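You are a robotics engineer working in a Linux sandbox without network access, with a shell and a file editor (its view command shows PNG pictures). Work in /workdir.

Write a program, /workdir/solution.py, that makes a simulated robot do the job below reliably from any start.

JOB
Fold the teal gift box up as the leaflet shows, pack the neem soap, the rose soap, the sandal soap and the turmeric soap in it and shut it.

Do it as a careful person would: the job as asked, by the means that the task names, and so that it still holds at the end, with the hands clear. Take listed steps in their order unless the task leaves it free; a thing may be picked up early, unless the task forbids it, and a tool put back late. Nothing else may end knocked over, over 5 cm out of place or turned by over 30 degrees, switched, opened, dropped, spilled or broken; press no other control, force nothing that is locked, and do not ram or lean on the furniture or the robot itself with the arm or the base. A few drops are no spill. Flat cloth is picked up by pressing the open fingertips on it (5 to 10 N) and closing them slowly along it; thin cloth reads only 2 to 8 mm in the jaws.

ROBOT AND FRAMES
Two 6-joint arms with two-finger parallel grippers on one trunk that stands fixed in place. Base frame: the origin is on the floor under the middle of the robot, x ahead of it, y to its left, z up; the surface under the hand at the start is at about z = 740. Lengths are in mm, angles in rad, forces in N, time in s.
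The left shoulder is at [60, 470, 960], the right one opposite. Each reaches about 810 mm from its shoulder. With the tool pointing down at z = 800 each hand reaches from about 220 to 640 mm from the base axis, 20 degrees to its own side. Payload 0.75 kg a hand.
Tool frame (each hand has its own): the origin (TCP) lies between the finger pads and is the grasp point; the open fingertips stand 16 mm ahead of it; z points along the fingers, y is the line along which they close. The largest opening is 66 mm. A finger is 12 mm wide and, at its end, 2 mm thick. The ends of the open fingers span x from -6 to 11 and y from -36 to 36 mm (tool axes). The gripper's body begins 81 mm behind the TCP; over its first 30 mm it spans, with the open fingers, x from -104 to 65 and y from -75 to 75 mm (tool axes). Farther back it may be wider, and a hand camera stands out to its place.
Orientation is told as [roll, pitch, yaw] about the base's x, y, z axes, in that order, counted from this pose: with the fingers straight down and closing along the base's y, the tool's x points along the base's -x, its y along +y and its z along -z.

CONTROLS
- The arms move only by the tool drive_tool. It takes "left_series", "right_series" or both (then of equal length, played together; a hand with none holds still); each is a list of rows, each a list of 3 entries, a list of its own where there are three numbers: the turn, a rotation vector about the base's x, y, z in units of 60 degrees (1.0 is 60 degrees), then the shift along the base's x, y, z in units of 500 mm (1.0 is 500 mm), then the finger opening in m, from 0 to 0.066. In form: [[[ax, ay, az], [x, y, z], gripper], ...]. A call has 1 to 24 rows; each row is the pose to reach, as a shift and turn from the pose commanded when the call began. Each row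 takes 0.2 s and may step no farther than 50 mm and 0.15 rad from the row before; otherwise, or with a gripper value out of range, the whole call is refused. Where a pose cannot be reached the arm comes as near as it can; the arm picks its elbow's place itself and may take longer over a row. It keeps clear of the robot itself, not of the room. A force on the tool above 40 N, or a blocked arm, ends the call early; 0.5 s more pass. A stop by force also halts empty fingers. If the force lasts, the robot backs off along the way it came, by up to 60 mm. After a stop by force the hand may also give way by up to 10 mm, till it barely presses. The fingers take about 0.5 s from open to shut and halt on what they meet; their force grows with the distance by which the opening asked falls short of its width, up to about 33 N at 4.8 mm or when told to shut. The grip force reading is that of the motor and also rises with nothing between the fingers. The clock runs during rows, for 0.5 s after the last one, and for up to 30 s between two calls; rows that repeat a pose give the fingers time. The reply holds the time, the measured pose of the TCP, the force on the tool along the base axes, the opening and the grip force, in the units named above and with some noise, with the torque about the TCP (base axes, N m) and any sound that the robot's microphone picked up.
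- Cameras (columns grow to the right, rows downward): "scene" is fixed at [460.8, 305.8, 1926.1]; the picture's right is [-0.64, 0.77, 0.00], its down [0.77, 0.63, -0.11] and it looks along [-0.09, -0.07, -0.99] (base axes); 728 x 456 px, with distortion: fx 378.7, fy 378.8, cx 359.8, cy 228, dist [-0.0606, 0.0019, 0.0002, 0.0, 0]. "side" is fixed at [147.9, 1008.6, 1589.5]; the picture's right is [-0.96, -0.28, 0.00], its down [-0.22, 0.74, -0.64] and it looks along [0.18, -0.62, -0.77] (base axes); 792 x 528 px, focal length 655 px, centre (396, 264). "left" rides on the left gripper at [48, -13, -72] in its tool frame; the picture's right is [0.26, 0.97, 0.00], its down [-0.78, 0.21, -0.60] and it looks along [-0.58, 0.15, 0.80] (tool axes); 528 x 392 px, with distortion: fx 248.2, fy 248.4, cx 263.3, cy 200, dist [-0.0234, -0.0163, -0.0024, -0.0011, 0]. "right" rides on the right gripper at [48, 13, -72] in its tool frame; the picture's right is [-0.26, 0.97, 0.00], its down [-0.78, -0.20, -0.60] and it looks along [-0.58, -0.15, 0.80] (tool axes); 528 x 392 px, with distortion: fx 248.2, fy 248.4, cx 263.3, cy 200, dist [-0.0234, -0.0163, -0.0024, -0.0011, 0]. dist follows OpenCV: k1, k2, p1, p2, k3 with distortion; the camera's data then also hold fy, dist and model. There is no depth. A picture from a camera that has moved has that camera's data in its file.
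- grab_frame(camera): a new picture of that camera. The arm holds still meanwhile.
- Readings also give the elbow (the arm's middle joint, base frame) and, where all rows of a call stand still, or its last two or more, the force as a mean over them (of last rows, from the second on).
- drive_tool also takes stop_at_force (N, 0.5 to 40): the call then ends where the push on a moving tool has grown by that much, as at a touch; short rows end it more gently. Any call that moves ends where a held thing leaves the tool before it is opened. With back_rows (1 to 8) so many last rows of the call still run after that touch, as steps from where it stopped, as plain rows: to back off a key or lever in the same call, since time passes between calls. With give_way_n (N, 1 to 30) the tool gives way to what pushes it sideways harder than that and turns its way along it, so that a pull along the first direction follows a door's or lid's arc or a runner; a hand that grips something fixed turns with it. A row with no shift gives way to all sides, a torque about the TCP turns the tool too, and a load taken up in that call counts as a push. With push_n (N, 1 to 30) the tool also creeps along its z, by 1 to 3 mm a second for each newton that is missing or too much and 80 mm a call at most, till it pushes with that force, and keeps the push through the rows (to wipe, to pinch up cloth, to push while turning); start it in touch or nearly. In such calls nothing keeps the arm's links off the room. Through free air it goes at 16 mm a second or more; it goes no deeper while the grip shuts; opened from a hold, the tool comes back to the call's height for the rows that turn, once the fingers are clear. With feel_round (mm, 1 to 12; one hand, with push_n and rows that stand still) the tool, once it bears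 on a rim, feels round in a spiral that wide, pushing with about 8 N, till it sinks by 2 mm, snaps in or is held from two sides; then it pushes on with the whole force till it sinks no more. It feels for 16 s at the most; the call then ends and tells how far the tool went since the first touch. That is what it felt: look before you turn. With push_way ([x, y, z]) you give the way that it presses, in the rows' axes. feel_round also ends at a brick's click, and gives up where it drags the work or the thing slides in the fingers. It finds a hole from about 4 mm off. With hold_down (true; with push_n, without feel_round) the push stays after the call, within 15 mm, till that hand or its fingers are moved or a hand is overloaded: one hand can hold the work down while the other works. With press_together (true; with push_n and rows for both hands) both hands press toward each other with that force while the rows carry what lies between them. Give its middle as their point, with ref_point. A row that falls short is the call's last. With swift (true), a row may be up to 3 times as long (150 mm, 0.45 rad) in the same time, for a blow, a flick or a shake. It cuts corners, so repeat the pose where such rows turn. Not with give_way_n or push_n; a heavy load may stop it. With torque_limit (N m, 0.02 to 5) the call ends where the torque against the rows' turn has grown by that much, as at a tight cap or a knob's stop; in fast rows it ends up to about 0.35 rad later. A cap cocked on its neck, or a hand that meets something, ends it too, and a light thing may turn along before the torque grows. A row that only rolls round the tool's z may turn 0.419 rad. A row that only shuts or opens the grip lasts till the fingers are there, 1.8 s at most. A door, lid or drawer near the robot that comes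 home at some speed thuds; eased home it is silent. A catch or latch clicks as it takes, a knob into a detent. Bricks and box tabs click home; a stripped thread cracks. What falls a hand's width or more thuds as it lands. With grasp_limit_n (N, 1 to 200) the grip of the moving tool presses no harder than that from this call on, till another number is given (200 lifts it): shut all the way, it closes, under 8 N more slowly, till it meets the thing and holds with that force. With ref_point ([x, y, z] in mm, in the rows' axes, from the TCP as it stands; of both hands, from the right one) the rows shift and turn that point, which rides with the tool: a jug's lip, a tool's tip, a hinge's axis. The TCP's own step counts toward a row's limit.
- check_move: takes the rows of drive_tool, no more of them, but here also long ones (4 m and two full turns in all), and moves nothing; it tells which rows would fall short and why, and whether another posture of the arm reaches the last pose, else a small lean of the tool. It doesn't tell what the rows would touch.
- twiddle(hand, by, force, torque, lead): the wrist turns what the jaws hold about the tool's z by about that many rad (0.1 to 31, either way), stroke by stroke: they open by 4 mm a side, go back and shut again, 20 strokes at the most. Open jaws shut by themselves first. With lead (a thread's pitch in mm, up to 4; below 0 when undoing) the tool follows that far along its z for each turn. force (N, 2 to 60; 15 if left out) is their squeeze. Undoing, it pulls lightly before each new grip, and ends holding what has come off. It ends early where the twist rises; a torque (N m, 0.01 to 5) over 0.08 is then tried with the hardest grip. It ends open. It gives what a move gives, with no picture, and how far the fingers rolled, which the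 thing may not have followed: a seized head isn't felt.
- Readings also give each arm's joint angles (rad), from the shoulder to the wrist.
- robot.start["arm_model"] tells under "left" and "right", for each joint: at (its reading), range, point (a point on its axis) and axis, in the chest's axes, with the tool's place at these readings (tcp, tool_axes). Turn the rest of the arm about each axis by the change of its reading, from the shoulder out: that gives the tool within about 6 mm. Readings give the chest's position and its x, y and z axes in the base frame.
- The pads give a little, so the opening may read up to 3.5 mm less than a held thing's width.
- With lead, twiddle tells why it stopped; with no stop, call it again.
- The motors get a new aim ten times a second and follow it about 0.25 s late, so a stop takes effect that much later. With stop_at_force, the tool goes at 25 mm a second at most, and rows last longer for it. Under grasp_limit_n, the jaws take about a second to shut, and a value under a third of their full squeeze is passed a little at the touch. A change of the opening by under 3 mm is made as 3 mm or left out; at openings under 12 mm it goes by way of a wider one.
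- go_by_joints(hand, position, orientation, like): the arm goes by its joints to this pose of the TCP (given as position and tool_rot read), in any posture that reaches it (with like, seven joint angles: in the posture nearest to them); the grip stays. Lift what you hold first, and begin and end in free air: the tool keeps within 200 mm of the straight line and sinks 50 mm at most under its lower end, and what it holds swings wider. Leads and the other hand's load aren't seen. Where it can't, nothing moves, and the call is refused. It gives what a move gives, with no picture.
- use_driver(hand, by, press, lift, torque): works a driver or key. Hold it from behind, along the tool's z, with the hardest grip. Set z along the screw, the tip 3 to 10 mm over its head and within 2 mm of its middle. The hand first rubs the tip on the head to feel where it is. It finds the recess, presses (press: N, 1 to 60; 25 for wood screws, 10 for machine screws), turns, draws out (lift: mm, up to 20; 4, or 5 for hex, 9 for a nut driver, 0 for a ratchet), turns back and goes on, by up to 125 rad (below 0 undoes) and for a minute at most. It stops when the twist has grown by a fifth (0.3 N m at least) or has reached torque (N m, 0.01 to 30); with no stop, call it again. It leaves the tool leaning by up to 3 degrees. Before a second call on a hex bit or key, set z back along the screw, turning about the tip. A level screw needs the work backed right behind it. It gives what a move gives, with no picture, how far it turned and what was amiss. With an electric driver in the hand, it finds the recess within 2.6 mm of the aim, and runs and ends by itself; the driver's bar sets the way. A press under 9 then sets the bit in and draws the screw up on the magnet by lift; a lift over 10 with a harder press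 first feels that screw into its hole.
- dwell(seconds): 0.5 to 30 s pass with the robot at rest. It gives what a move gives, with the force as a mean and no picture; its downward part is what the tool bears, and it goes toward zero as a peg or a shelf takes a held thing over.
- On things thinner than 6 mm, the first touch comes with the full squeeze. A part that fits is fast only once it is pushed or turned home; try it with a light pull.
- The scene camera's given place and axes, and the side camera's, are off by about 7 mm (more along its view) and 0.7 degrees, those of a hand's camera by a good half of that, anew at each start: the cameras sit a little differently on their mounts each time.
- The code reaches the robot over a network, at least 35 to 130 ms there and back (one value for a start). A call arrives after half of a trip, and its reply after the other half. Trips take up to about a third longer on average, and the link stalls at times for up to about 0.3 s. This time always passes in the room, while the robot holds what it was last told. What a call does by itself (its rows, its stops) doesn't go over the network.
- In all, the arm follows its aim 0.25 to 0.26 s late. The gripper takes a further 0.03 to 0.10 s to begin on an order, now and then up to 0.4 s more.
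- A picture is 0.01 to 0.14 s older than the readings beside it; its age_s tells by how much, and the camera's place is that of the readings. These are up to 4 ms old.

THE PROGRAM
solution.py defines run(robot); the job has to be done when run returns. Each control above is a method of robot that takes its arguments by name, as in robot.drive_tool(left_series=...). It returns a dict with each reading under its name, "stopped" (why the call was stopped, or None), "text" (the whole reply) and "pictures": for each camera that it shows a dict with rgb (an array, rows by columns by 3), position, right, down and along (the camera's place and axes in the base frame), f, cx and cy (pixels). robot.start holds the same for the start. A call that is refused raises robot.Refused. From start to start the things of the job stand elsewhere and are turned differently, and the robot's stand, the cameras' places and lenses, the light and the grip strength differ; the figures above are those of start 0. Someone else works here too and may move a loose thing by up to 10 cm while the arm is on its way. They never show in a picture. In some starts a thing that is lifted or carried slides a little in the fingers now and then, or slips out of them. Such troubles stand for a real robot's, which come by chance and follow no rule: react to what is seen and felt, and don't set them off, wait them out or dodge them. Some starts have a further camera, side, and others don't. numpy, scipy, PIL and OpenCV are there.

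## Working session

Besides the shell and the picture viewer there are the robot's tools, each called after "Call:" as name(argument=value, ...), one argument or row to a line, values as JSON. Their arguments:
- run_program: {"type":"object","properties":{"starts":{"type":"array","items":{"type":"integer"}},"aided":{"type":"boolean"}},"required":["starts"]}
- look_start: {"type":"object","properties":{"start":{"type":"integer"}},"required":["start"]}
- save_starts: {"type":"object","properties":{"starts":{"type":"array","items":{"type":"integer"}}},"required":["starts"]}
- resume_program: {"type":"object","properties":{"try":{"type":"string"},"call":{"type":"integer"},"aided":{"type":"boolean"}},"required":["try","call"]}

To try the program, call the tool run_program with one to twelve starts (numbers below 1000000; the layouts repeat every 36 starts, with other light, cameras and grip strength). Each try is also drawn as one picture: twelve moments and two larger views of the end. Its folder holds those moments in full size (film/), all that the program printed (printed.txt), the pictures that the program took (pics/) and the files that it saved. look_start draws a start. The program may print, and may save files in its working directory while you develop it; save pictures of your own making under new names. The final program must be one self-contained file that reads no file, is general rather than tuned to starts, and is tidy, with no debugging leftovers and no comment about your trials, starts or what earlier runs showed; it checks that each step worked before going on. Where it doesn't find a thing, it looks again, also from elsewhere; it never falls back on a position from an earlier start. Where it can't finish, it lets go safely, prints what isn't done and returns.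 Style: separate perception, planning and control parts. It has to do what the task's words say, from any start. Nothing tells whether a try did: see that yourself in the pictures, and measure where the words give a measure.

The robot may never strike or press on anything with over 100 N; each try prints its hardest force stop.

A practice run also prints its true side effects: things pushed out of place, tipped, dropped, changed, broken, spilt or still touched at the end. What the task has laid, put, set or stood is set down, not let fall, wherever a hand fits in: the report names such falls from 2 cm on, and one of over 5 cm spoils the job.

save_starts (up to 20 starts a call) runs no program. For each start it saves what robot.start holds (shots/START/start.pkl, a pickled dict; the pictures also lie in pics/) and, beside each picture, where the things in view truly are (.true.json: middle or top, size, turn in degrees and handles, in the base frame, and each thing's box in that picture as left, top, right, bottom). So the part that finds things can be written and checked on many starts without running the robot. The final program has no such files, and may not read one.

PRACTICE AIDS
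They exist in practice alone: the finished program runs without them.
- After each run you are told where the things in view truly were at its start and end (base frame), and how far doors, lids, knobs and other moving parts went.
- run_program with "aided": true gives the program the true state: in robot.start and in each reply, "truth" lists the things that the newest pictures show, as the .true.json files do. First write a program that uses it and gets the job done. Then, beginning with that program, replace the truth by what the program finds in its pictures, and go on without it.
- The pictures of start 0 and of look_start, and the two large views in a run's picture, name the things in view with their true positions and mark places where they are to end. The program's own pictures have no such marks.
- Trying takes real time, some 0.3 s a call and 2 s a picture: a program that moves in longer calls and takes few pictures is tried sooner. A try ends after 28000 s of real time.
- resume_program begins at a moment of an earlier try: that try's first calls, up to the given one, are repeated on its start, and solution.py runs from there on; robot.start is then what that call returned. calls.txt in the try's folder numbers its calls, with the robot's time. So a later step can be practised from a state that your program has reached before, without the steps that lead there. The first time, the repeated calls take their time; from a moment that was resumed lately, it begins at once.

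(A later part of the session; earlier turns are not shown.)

```bash
cd /workdir; ls src; wc -l src/*.py
```

```text
a_geometry.py
b_box.py
c_sight.py
c_things.py
c_track.py
d_plan.py
e_control.py
ed.py
f_job.py
g_run.py
mk.sh
mock.py
x_lid.py
x_prise.py
x_roll.py
x_run.py
z_dev.py
   211 src/a_geometry.py
    72 src/b_box.py
   273 src/c_sight.py
   109 src/c_things.py
   110 src/c_track.py
   443 src/d_plan.py
   223 src/e_control.py
     2 src/ed.py
   547 src/f_job.py
    12 src/g_run.py
    77 src/mock.py
    13 src/x_lid.py
    31 src/x_prise.py
     4 src/x_roll.py
     2 src/x_run.py
   133 src/z_dev.py
  2262 total
```

```bash
cd /workdir/src; cat f_job.py
```

```text
# ======================================================================================
# The job
# ======================================================================================

EARS = {'right': ('right front ear', 'left front ear'), 'left': ('right back ear', 'left back ear')}
# Poses of the box that suit the stages of the work.
FOR_BLANK, FOR_RIGHT_SIDE, FOR_FRONT, FOR_SOAPS = vec(345, 40, 0), vec(355, -25, 25), vec(345, -30, 95), vec(335, -10, 85)
FOR_RIGHT_WING, FOR_LEFT_WING, FOR_LID = vec(340, -10, 112), vec(345, -5, 72), vec(330, 30, 90)
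ROLLED = {'front wall': 86, 'wall top': 72, 'inner wall': 105}
LOCKED = {'front wall': 90, 'wall top': 90, 'inner wall': 89}
SPRUNG = [{'front wall': 46, 'wall top': 60, 'inner wall': angle} for angle in (5, 25, 45)]
SHUT = {'back wall': 88, 'lid': 92, 'flap': 90, 'left wing': 90, 'right wing': 90}
RAISED = [{'back wall': 28, 'lid': 2, 'flap': 48}, {'back wall': 14, 'lid': 20, 'flap': 48}]
LID_DOWN = 168
AJAR = [{**SHUT, 'lid': 69, 'flap': 58}, {'back wall': 50, 'lid': 50, 'flap': 58, 'left wing': 55}]


class Bench:
    """What all steps of the job share: looking, keeping the arms out of each other's way, and moving things about."""

    def __init__(self, robot):
        self.link, self.eyes = Link(robot), Eyes(robot)
        self.arms, self.box = self.link.arms, self.eyes.box
        self.watching = {}   # the arms that are out of the way, and the point that each one looks at
        self.pictures = self.planner = self.tray = None

    # ---- The arms

    def take(self, side, alone=True):
        """The arm for a move; the other one gets out of its way."""
        if alone and OTHER[side] not in self.watching:
            self.park(OTHER[side])
        self.watching.pop(side, None)
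        return self.arms[side]

    def park(self, *sides):
        target = self.box.middle()
        for side in sides:
            if side not in self.watching or np.linalg.norm(self.watching[side] - target) > 70:
                self.arms[side].get_to(watching_way(*PARKING[side], target), max(170, self.box.height() + 20))
                self.watching[side] = target

    def attempt(self, move, *arguments):
        """Makes a move; where that is broken off, the hands let go and draw back."""
        try:
            move(*arguments)
            return True
        except Blocked:
            self.free_hands()
            return False

    def free_hands(self):
        """The hands let go; one that holds the box down stays till the other is out of the way."""
        for side in sorted(self.arms.keys() - self.watching.keys(), key=lambda side: self.arms[side].state.push.any()):
            arm = self.arms[side]
            if arm.state.push.any():
                with suppress(Blocked):
                    self.park(OTHER[side])
                with suppress(Blocked):
                    arm.rock_off()
            arm.draw_back(min(WIDEST, arm.width() + 14), 60)

    def placed(self, ways):
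        return [way.placed(self.box.pose) for way in ways]

    def hover(self, arm, way, height):
        """Brings a hand over a way, and sees that the box is still where it was."""
        arm.travel(way.placed(self.box.pose), max(height, self.box.height() + 15))
        if not self.eyes.box_is_in_place(self.eyes.shoot('scene')):
            raise Blocked('the box has been moved')

    def grip(self, arm, way, force, gap=30):
        self.hover(arm, way.opened(gap).backed(APPROACH), 70)
        arm.reach(way.opened(gap).placed(self.box.pose))
        arm.pinch(force)
        if not CARD / 2 < arm.width() < 2 * CARD:
            raise Blocked('the card is not between the fingers')

    def hold(self, option):
        arm = self.take(option.side, alone=False)
        self.hover(arm, option.ways[0], 80)
        arm.press_flat(option.ways[0].placed(self.box.pose))
        return arm

    # ---- Looking

    def look(self, *guesses):
        """Finds the box anew, with the hands that hold nothing out of the way; from other places where that fails."""
        free = [side for side, arm in self.arms.items() if not arm.state.push.any()]
        self.park(*free)
        self.pictures = self.eyes.shoot('scene', *free)
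        for x, y, height in LOOKOUTS:
            if self.eyes.locate(self.pictures, guesses or [{}]):
                return
            self.free_hands()
            self.pictures = self.pictures_from({side: [watching_way(x, sign(side) * y, height, self.box.middle())]
                                                for side in self.arms})
        raise Unfinished('the box is not to be seen')

    def as_before(self, *names):
        return {name: self.box.angles[name] for name in names}

    def pictures_from(self, views):
        """Pictures of each hand from its ways, and then of all cameras with the arms out of the way."""
        pictures = []
        for side, ways in views.items():
            for way in ways:
                self.take(side).get_to(way, way.p[2] - TABLE - TIP[2])
                self.link.wait(0.5)
                pictures += self.eyes.shoot(side)
        self.park(*self.arms)
        self.link.wait(0.5)
        return pictures + self.eyes.shoot(*CAMERAS)

    def calibrate(self, views):
        for attempt in range(3):
            self.pictures = self.pictures_from(views)
            if self.eyes.calibrate(self.pictures[-len(CAMERAS):], search=attempt or not views) and self.eyes.calibrate(self.pictures):
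                for side, arm in self.arms.items():
                    arm.flaws = self.eyes.flaws(side)
                return
        raise Unfinished('the flat blank is not to be seen')

    def look_for_tray(self):
        for x, y, height in LOOKOUTS:
            self.tray, clearness = find_tray(self.eyes.views(self.pictures))
            if clearness > 0.2:
                return
            self.pictures = self.pictures_from({'right': [watching_way(x, -y, height, vec(500, -300))]})
        raise Unfinished('the tray is not to be seen')

    # ---- Moving the box and the tray

    def ready(self, steps, usual, angles=(), also_clear_of=()):
        """An option for each of the steps; the box is moved first where that is needed."""
        trays = [self.tray, *also_clear_of]
        for ease, room in ((0.09, 4), (0.06, 0), (0.04, 0), (0.04, 0), (0.02, -5)):
            shape = {**self.box.angles, **dict(angles)}
            chosen = [self.planner.choose(options, self.box.pose, ease) for options in steps]
            if None not in chosen and self.planner.clearance(self.box.pose, shape, trays)[0] > room:
                return chosen
            by_side = max(self.box.angles['left side'], self.box.angles['right side']) > 55
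            goal = self.planner.box_place(steps, shape, trays, usual if by_side else self.box.pose, turnable=by_side)
            if np.linalg.norm((goal - self.box.pose) * (1, 1, 3)) > 7:
                self.attempt(self.carry if by_side else self.slide, goal)
                self.look()
        raise Unfinished('the box cannot be brought within reach')

    def slide(self, goal):
        """Drags the flat blank under a pressing finger."""
        options = [Option(side, [holding_way(u, v, 0, flip, 7)], None)
                   for side in SHOULDER for flip in FLIPS for u, v in ((40, 0), (40, 50), (40, -50))]
        option = max(options, key=lambda option: min(0.15, self.planner.comfort(option, [self.box.pose, goal]).min()))
        self.take(option.side)
        arm = self.hold(option)
        arm.follow([option.ways[0].placed(goal)], step=12)
        self.box.pose = goal
        arm.lift()

    def carry(self, goal):
        """Moves the box over the table by one of its sides."""
        option, path = self.planner.carrying(self.box, goal, [self.tray])
        arm = self.take(option.side)
        self.grip(arm, option.ways[0], 25)
        arm.follow([option.ways[0].placed(pose) for pose in path], step=15, spin=0.07)
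        self.box.pose = path[-1]
        arm.let_go()

    def move_tray(self, goal, sideways_first=False):
        for _ in range(4):
            if np.linalg.norm((goal - self.tray)[:2]) < 18:
                return
            self.attempt(self.slide_tray, [vec(self.tray[0], *goal[1:])] * sideways_first + [goal])
            self.look()
            self.look_for_tray()
        raise Unfinished('the tray cannot be moved')

    def slide_tray(self, stops):
        """Drags the tray under a finger that presses on its floor, between the soaps."""
        soaps = [find_soap(self.eyes.views(self.pictures), name, TRAY_FLOOR) for name in SOAP_HUES]
        offset = free_spot(self.tray, [pose for pose, clearness in soaps if clearness.max() > SOAP_SEEN])
        yaw = np.degrees(np.arctan2(*(self.tray[:2] - SHOULDER['right'][:2])[::-1]))
        ways = [tray_way(pose + offset, yaw) for a, b in zip([self.tray, *stops], stops) for pose in np.linspace(a, b, 6)]
        arm = self.take('right')
        arm.travel(ways[0], 70)
        arm.press_flat(ways[0])
        arm.follow(ways[1:], step=12)
        arm.lift()


class Job(Bench):
    """The steps of the job."""

    def __init__(self, robot):
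        super().__init__(robot)
        self.home = None
        self.steps = [('clearing the work place', self.get_ready), ('folding the sides up', self.fold_sides),
                      ('folding the ears in', self.fold_ears), ('locking the front wall', self.fold_front),
                      ('folding the wings and the flap', self.fold_lid_edges), ('packing the soaps', self.pack_soaps),
                      ('shutting the lid', self.shut_lid), ('putting the tray back', self.tidy_up)]

    def do(self, step):
        """Does a step, and takes it up again where an arm is held up between its moves."""
        for again in range(3):
            if again and self.planner:
                self.attempt(self.look, self.as_before(*self.eyes.worked))
            if self.attempt(step):
                return
        raise Unfinished('an arm is blocked')

    # ---- Getting ready

    def get_ready(self):
        self.calibrate({})
        self.calibrate({'right': [watching_way(x, y, height, self.box.middle())
                                  for x, y, height in ((400, -220, 200), (480, -110, 150), (290, -60, 150))]})
        self.planner = Planner(Room(self.eyes.views(self.pictures)[-len(CAMERAS)]))
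        self.look_for_tray()
        self.home = self.tray.copy() if self.home is None else self.home
        flat, usual = self.box.angles, vec(*FOR_BLANK[:2], self.box.pose[2])
        sides_up = {**flat, 'left side': 90, 'right side': 90}
        boxes = [(usual, flat), (FOR_RIGHT_SIDE, flat)] + [(pose, sides_up) for pose in np.linspace(FOR_RIGHT_SIDE, FOR_FRONT, 6)]
        self.move_tray(self.planner.tray_place(self.tray, boxes, 35, 690), sideways_first=True)
        goal = self.planner.box_place([lever_options('left side', 'left')], flat, [self.tray], usual, turnable=False)
        for _ in range(3):
            if np.linalg.norm((goal - self.box.pose)[:2]) > 30:
                self.attempt(self.slide, vec(*goal[:2], self.box.pose[2]))
                self.look()
        self.calibrate({side: calibrating_ways(side) for side in self.arms})

    # ---- Panels that lie flat

    def angle(self, name):
        return self.box.angles[name] + (self.box.angles['wall top'] if name == 'inner wall' else 0)

    def fold(self, name, side, usual, least, beyond):
        """Creases a panel beyond upright, till it stands at the least angle by itself."""
        crease = 'wall top' if name == 'inner wall' else name
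        for stroke in range(14):
            if self.angle(name) >= least:
                return
            lever = self.ready([lever_options(name, side)], usual, {name: 90})[0].choice
            arm, angle = self.take(side), self.angle(name)
            if angle < 11:
                self.attempt(self.prise, arm, lever, angle, (-2.4, -2.9, -2.0)[stroke % 3], lever.pull + stroke // 2 % 4)
            else:
                least -= 4 * (angle > 0.85 * least)   # a further stroke would gain little
                self.attempt(self.bend, arm, lever, angle, beyond)
            ears = [ear for ear in CREASES if PANELS[ear].parent == name]
            self.look(self.as_before(crease, *ears))
        raise Unfinished(f'the {name} does not stay up')

    def land(self, arm, way):
        self.hover(arm, way, 65)
        arm.press_flat(way.placed(self.box.pose))

    def leave(self, arm, lever, behind, tilt):
        """Frees the panel while the heel still holds the card; rocks the heel off it, for it may have dug in; and rises."""
        arm.state = arm.state._replace(gap=arm.width())
        arm.follow(self.placed([lever.way(behind, tilt, WIDEST, press=9)]), jaw=8)
        arm.follow(self.placed([lever.way(behind, share * tilt, WIDEST, height)
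                                for share, height in ((1, 0), (0.75, 0), (0.5, 0), (0.5, 3), (0.5, 25), (0.3, 60))]), step=20)

    def prise(self, arm, lever, angle, tilt, pull):
        """Pinches a flat panel lightly between heel and edge, the toe on the table, and tips it up."""
        behind, tilt = lever.close, tilt * (angle < 4)
        span = lever.depth + behind
        self.land(arm, lever.way(behind, 0, span + 4))
        arm.follow(self.placed([lever.way(behind, tilt, span + 4)] * 2 + [lever.way(behind, tilt, span).opened(span - 10)] * 4),
                   grasp_limit_n=lever.squeeze)
        if arm.width() < span - 8.5:   # the toe has slipped over the edge
            return self.leave(arm, lever, behind, 0)
        arm.follow(self.placed(lever.prising(behind, tilt, arm.width(), pull)))
        self.link.wait(4)
        self.leave(arm, lever, behind, 47)

    def bend(self, arm, lever, angle, goal):
        behind = min(0.78 * lever.depth, WIDEST - 5 - lever.depth * cos(angle))
        self.land(arm, lever.way(behind, 0, WIDEST - 1))
        for ways, force in zip(lever.bending(behind, angle, goal), (7, 12, 16)):
            arm.follow(self.placed(ways), jaw=4, grasp_limit_n=force)
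            if arm.width() > arm.state.gap + 4:   # the panel's edge has jammed on the toe
                break
        self.link.wait(9 if goal > 120 else 6)   # card takes its set slowly
        self.leave(arm, lever, behind, lever.TILT)

    def fold_sides(self):
        self.fold('left side', 'left', self.box.pose, 85, 153)
        self.fold('right side', 'right', FOR_RIGHT_SIDE, 85, 153)

    def fold_lid_edges(self):
        self.fold('right wing', 'left', FOR_RIGHT_WING, 90, 157)
        self.fold('left wing', 'left', FOR_LEFT_WING, 40, 88)
        self.fold('flap', 'left', FOR_LEFT_WING, 40, 88)

    # ---- The ears

    def fold_ears(self):
        holds = {'right': holding_options('left', 185, 20, 9), 'left': holding_options('right', -145, -25, 9)}
        for _ in range(8):
            todo = {side: [name for name in names if self.box.angles[name] < 74] for side, names in EARS.items()}
            steps = {side: [holds[side]] + [ear_options(name, self.box.angles, side) for name in names]
                     for side, names in todo.items() if names}
            if not steps:
                return
            side = next(iter(steps))
            hold, *options = self.ready(sum(steps.values(), []), FOR_FRONT)
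            if not self.attempt(self.turn_ears, hold, dict(zip(todo[side], options))):
                self.look(self.as_before(*todo[side]))
        raise Unfinished('the ears do not stay in')

    def turn_ears(self, hold, options):
        self.take(hold.side)
        holder = self.hold(hold)
        for name, option in options.items():
            arm, start = self.take(option.side, alone=False), self.box.angles[name]
            there, back = (ear_ways(name, self.box.angles, option.choice, np.linspace(a, b, int(abs(b - a) / 8) + 2), upright)
                           for a, b, upright in ((start, 152, False), (152, 92, True)))
            self.grip(arm, there[0], 14, 38)
            arm.follow(self.placed(there[1:]), spin=0.145)
            self.link.wait(3)
            arm.follow(self.placed(back[1:]), spin=0.145)
            arm.let_go()
            self.look({name: 86, **self.as_before(PANELS[name].parent)})
        holder.lift()

    # ---- The front wall

    def front_is_locked(self):
        return self.box.angles['front wall'] > 77 and self.angle('inner wall') > 145

    def fold_front(self):
        self.fold('inner wall', 'right', FOR_FRONT, 52, 115)
        for again in range(6):
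            is_lying = self.box.angles['front wall'] < 16
            hold, rolling, seating, *raising = self.ready(front_steps(self.box.angles)[:3 + is_lying], FOR_FRONT)
            if again or self.box.angles['front wall'] < 72:
                self.attempt(self.roll_front, hold, rolling.choice, raising)
                self.look(ROLLED, *SPRUNG, self.as_before(*LOCKED))
            for tries in range(3):
                if self.box.angles['front wall'] < 72:
                    break
                is_home = self.attempt(self.lock_front, rolling.choice, seating.ways[0]) or tries == 2
                self.look(LOCKED, *SPRUNG)
                if is_home and self.front_is_locked() and self.link.clicks >= (1 if again else 2):
                    return
        raise Unfinished('the inner wall does not lock')

    def roll_front(self, hold, roller, raising):
        """Stands the front wall up and rolls the inner wall over it, till its tabs stand on the base."""
        self.take(hold.side)
        holder = self.hold(hold)
        for option in raising * 3:
            if self.box.angles['front wall'] < 16:
                self.raise_wall(self.take('right', alone=False), option.choice)
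        arm, wall = self.take('right', alone=False), self.box.angles['front wall']
        self.hover(arm, roller.behind_wall(wall), 100)
        arm.reach(roller.behind_wall(wall).placed(self.box.pose))
        arm.follow(self.placed(roller.standing(wall)), step=10)
        arm.follow(self.placed(roller.tucking()), jaw=3, step=4, spin=0.06, grasp_limit_n=200)
        arm.follow(self.placed([roller.astride(24, 3, -10)._replace(push=-6 * UP)]), step=3)
        arm.relax()
        for pull in (4, 14):   # where the tabs scrape hard on the base, the arm helps the inner finger
            if arm.width() > 15:
                arm.follow([arm.aim().shifted(turn(UP, self.box.pose[2]) @ X * -pull).opened(0)] * 3)
        arm.follow([arm.measured().opened(0)])
        arm.slide_down(10)
        arm.let_go(max(30, arm.width() + 14), 80)
        self.park('right')
        holder.rock_off()
        holder.lift()

    def raise_wall(self, arm, flip):
        up, back = wall_raising_ways(self.box.angles, flip)
        self.grip(arm, up[0], 20)
        arm.follow(self.placed(up[1:]))
        self.link.wait(2)
        arm.follow(self.placed(back))
        arm.let_go(32)
        self.look({'front wall': 21}, {'front wall': 10})

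    def lock_front(self, roller, seating):
        """Squeezes both walls together, slides the fingers down them till the tabs click in, and presses them home."""
        arm, astride = self.take('right'), roller.way(-10, 12, 0, 26)
        self.hover(arm, astride, 75)
        arm.reach(astride.placed(self.box.pose))
        arm.pinch(200)
        arm.slide_down(15)
        arm.let_go(26, 70)
        arm.travel(seating.placed(self.box.pose), 70)
        arm.press(seating.placed(self.box.pose))
        arm.lift(40)

    # ---- The soaps

    def pack_soaps(self):
        places = [[Option('right', [soap_way(vec(u, v + off, CARD), 90, flip, 44)], flip) for flip in FLIPS]
                  for u, v, off in SOAP_PLACES]
        self.look_for_tray()
        goal = self.planner.tray_place(self.tray, [(FOR_SOAPS, self.box.angles)], 25, 490)
        self.ready(places, FOR_SOAPS, also_clear_of=[goal])
        self.move_tray(goal)
        for _ in range(3):
            for name, options, spot in zip(SOAP_HUES, places, SOAP_PLACES):
                self.pack(name, options, spot)
            if all(is_packed(self.look_for_soap(name), self.box.pose) for name in SOAP_HUES):
                return
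        raise Unfinished('the soaps do not stay in the box')

    def pack(self, name, options, spot):
        """Takes a soap to its place from wherever it lies; in the end, anywhere in the box will do."""
        for tries in range(6):
            soap = self.look_for_soap(name)
            if is_packed(soap, self.box.pose) and (tries > 2 or is_in_its_place(soap, self.box.pose, spot)):
                return
            self.attempt(self.carry_soap, name, soap, self.ready([options], FOR_SOAPS)[0].ways[0], spot[2])
            self.look()
        raise Unfinished(f'the {name} is not in the box')

    def look_for_soap(self, name):
        for x, y, height in LOOKOUTS:
            pose, clearness = find_soap(self.eyes.views(self.pictures), name, TRAY_FLOOR)
            if clearness.max() > SOAP_SEEN:
                return pose
            self.pictures = self.pictures_from({'right': [watching_way(x, -y, height, target) for target in (self.tray, self.box.pose)]})
        raise Unfinished(f'the {name} is not to be seen')

    def carry_soap(self, name, soap, down, off):
        arm, along = self.take('right'), off * np.sign(down.R[1, 0])
        gap = 47 if is_packed(soap, self.box.pose) else 56
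        arm.travel(picking_way(soap, along, gap), 110)
        closer, clearness = find_soap(self.eyes.views(self.eyes.shoot('scene', 'right')), name, TRAY_FLOOR)
        if clearness.max() < SOAP_SEEN or np.linalg.norm((closer - soap)[:2]) > 15:
            raise Blocked('the soap has been moved')
        arm.reach(picking_way(closer, along, gap).shifted(UP * 35), tries=1)
        arm.reach(picking_way(closer, along, gap))
        arm.pinch(14)
        down = down.placed(self.box.pose).opened(0)
        for move in (lambda: arm.travel(down, 74), lambda: arm.reach(down.shifted(UP * 25)), lambda: arm.follow([down], step=10)):
            if arm.width() < 15:
                raise Blocked('the soap is not in the fingers')
            move()
        arm.follow([down.opened(45)] * 2 + [down.opened(45).backed(60)])

    # ---- The lid

    def lid_angle(self):
        """The lid's angle to the table: 180 when it is shut."""
        return self.box.angles['back wall'] + self.box.angles['lid']

    def shut_lid(self):
        for _ in range(9):
            is_down, guesses = self.lid_angle() > LID_DOWN, [SHUT, *AJAR]
            if is_down:
                self.attempt(self.press_lid)
            elif self.lid_angle() > 140:
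                self.attempt(self.tuck_again)
            elif self.box.angles['back wall'] > 19:
                self.ready(lid_steps(self.box.angles)[:2], FOR_LID)
                self.attempt(self.close_lid)
            else:
                self.attempt(self.raise_lid, self.ready(lid_steps(self.box.angles), FOR_LID)[2].choice)
                guesses = RAISED
            self.look(*guesses, self.as_before(*guesses[0]))
            if is_down and self.lid_angle() > LID_DOWN:
                return
        raise Unfinished('the lid does not stay shut')

    def bear_on(self, way, height):
        arm = self.take('right')
        self.hover(arm, way, height)
        arm.press(way.placed(self.box.pose))
        return arm

    def raise_lid(self, flip):
        holder, arm = self.bear_on(soap_holding_way(), 80), self.take('left', alone=False)
        up, back = lid_raising_ways(self.box.angles, flip)
        self.grip(arm, up[0], 20)
        arm.follow(self.placed(up[1:]), step=20)
        self.link.wait(3)
        arm.follow(self.placed(back), step=20)
        arm.let_go(40)
        holder.lift()

    def close_lid(self):
        right, left = self.bear_on(front_holding_way(), 80), self.take('left', alone=False)
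        ways = self.placed(lid_lowering_ways(self.box.angles['back wall'], self.box.angles['lid']))
        left.travel(ways[0], max(190, self.box.height() + 15))
        left.reach(ways[0])
        left.follow(ways[1:], step=12)
        if left.lag() > 11:
            left.follow(ways[::-1])
            raise Blocked('a wing has caught on a side')
        left.follow(self.placed(wing_leaving_ways()), step=12)
        right.follow(self.placed(flap_reaching_ways()))
        self.tuck_flap(left, right)

    def tuck_flap(self, left, right):
        """The right hand has taken the springy lid over; the left one backs the box while the flap goes in."""
        self.box.pose[:2] = place(self.box.pose, -6 * X)[:2]   # the backing fingers push the box a little
        left.follow(self.placed(backing_ways()[:-1]))
        left.follow(self.placed(backing_ways()[-1:]), step=4)
        right.follow(self.placed(flap_tucking_ways()), step=8)
        self.link.wait(5)
        right.lift(100)
        left.follow([left.aim().backed(100)])

    def tuck_again(self):
        """For a lid that stands ajar with its wings in."""
        right = self.take('right')
        self.hover(right, flap_reaching_ways()[2], 160)
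        right.follow(self.placed(flap_reaching_ways()[2:]))
        left = self.take('left', alone=False)
        left.travel(backing_ways()[0].placed(self.box.pose), 150)
        self.tuck_flap(left, right)

    def press_lid(self):
        right = self.bear_on(lid_pressing_way(), 100)
        self.link.wait(3)
        right.lift()

    # ---- Tidying up

    def tidy_up(self):
        self.look_for_tray()
        for _ in range(3):
            poses = np.c_[place(self.box.pose, np.arange(0, 260, 10)[:, None] * X)[:, :2], np.full(26, self.box.pose[2])]
            clear = self.planner.clearance(poses, self.box.angles, np.linspace(self.tray, self.home, 5))
            if clear[0] > 8:
                break
            self.attempt(self.push_box, poses[np.argmax(np.minimum(clear, 20))])
            self.look()
        self.move_tray(self.home)
        if self.lid_angle() < LID_DOWN - 4:
            raise Unfinished('the lid has come open')

    def push_box(self, goal):
        options = [Option('right', [box_pushing_way(flip)], None) for flip in FLIPS]
        way = max(options, key=lambda option: self.planner.comfort(option, [self.box.pose, goal]).min()).ways[0]
        arm = self.take('right')
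        self.hover(arm, way.shifted(X * -15), 70)
        arm.reach(way.shifted(X * -15).placed(self.box.pose))
        arm.follow([way.placed(goal)], step=10)
        self.box.pose = goal
        arm.follow([arm.aim().backed(APPROACH)])
```

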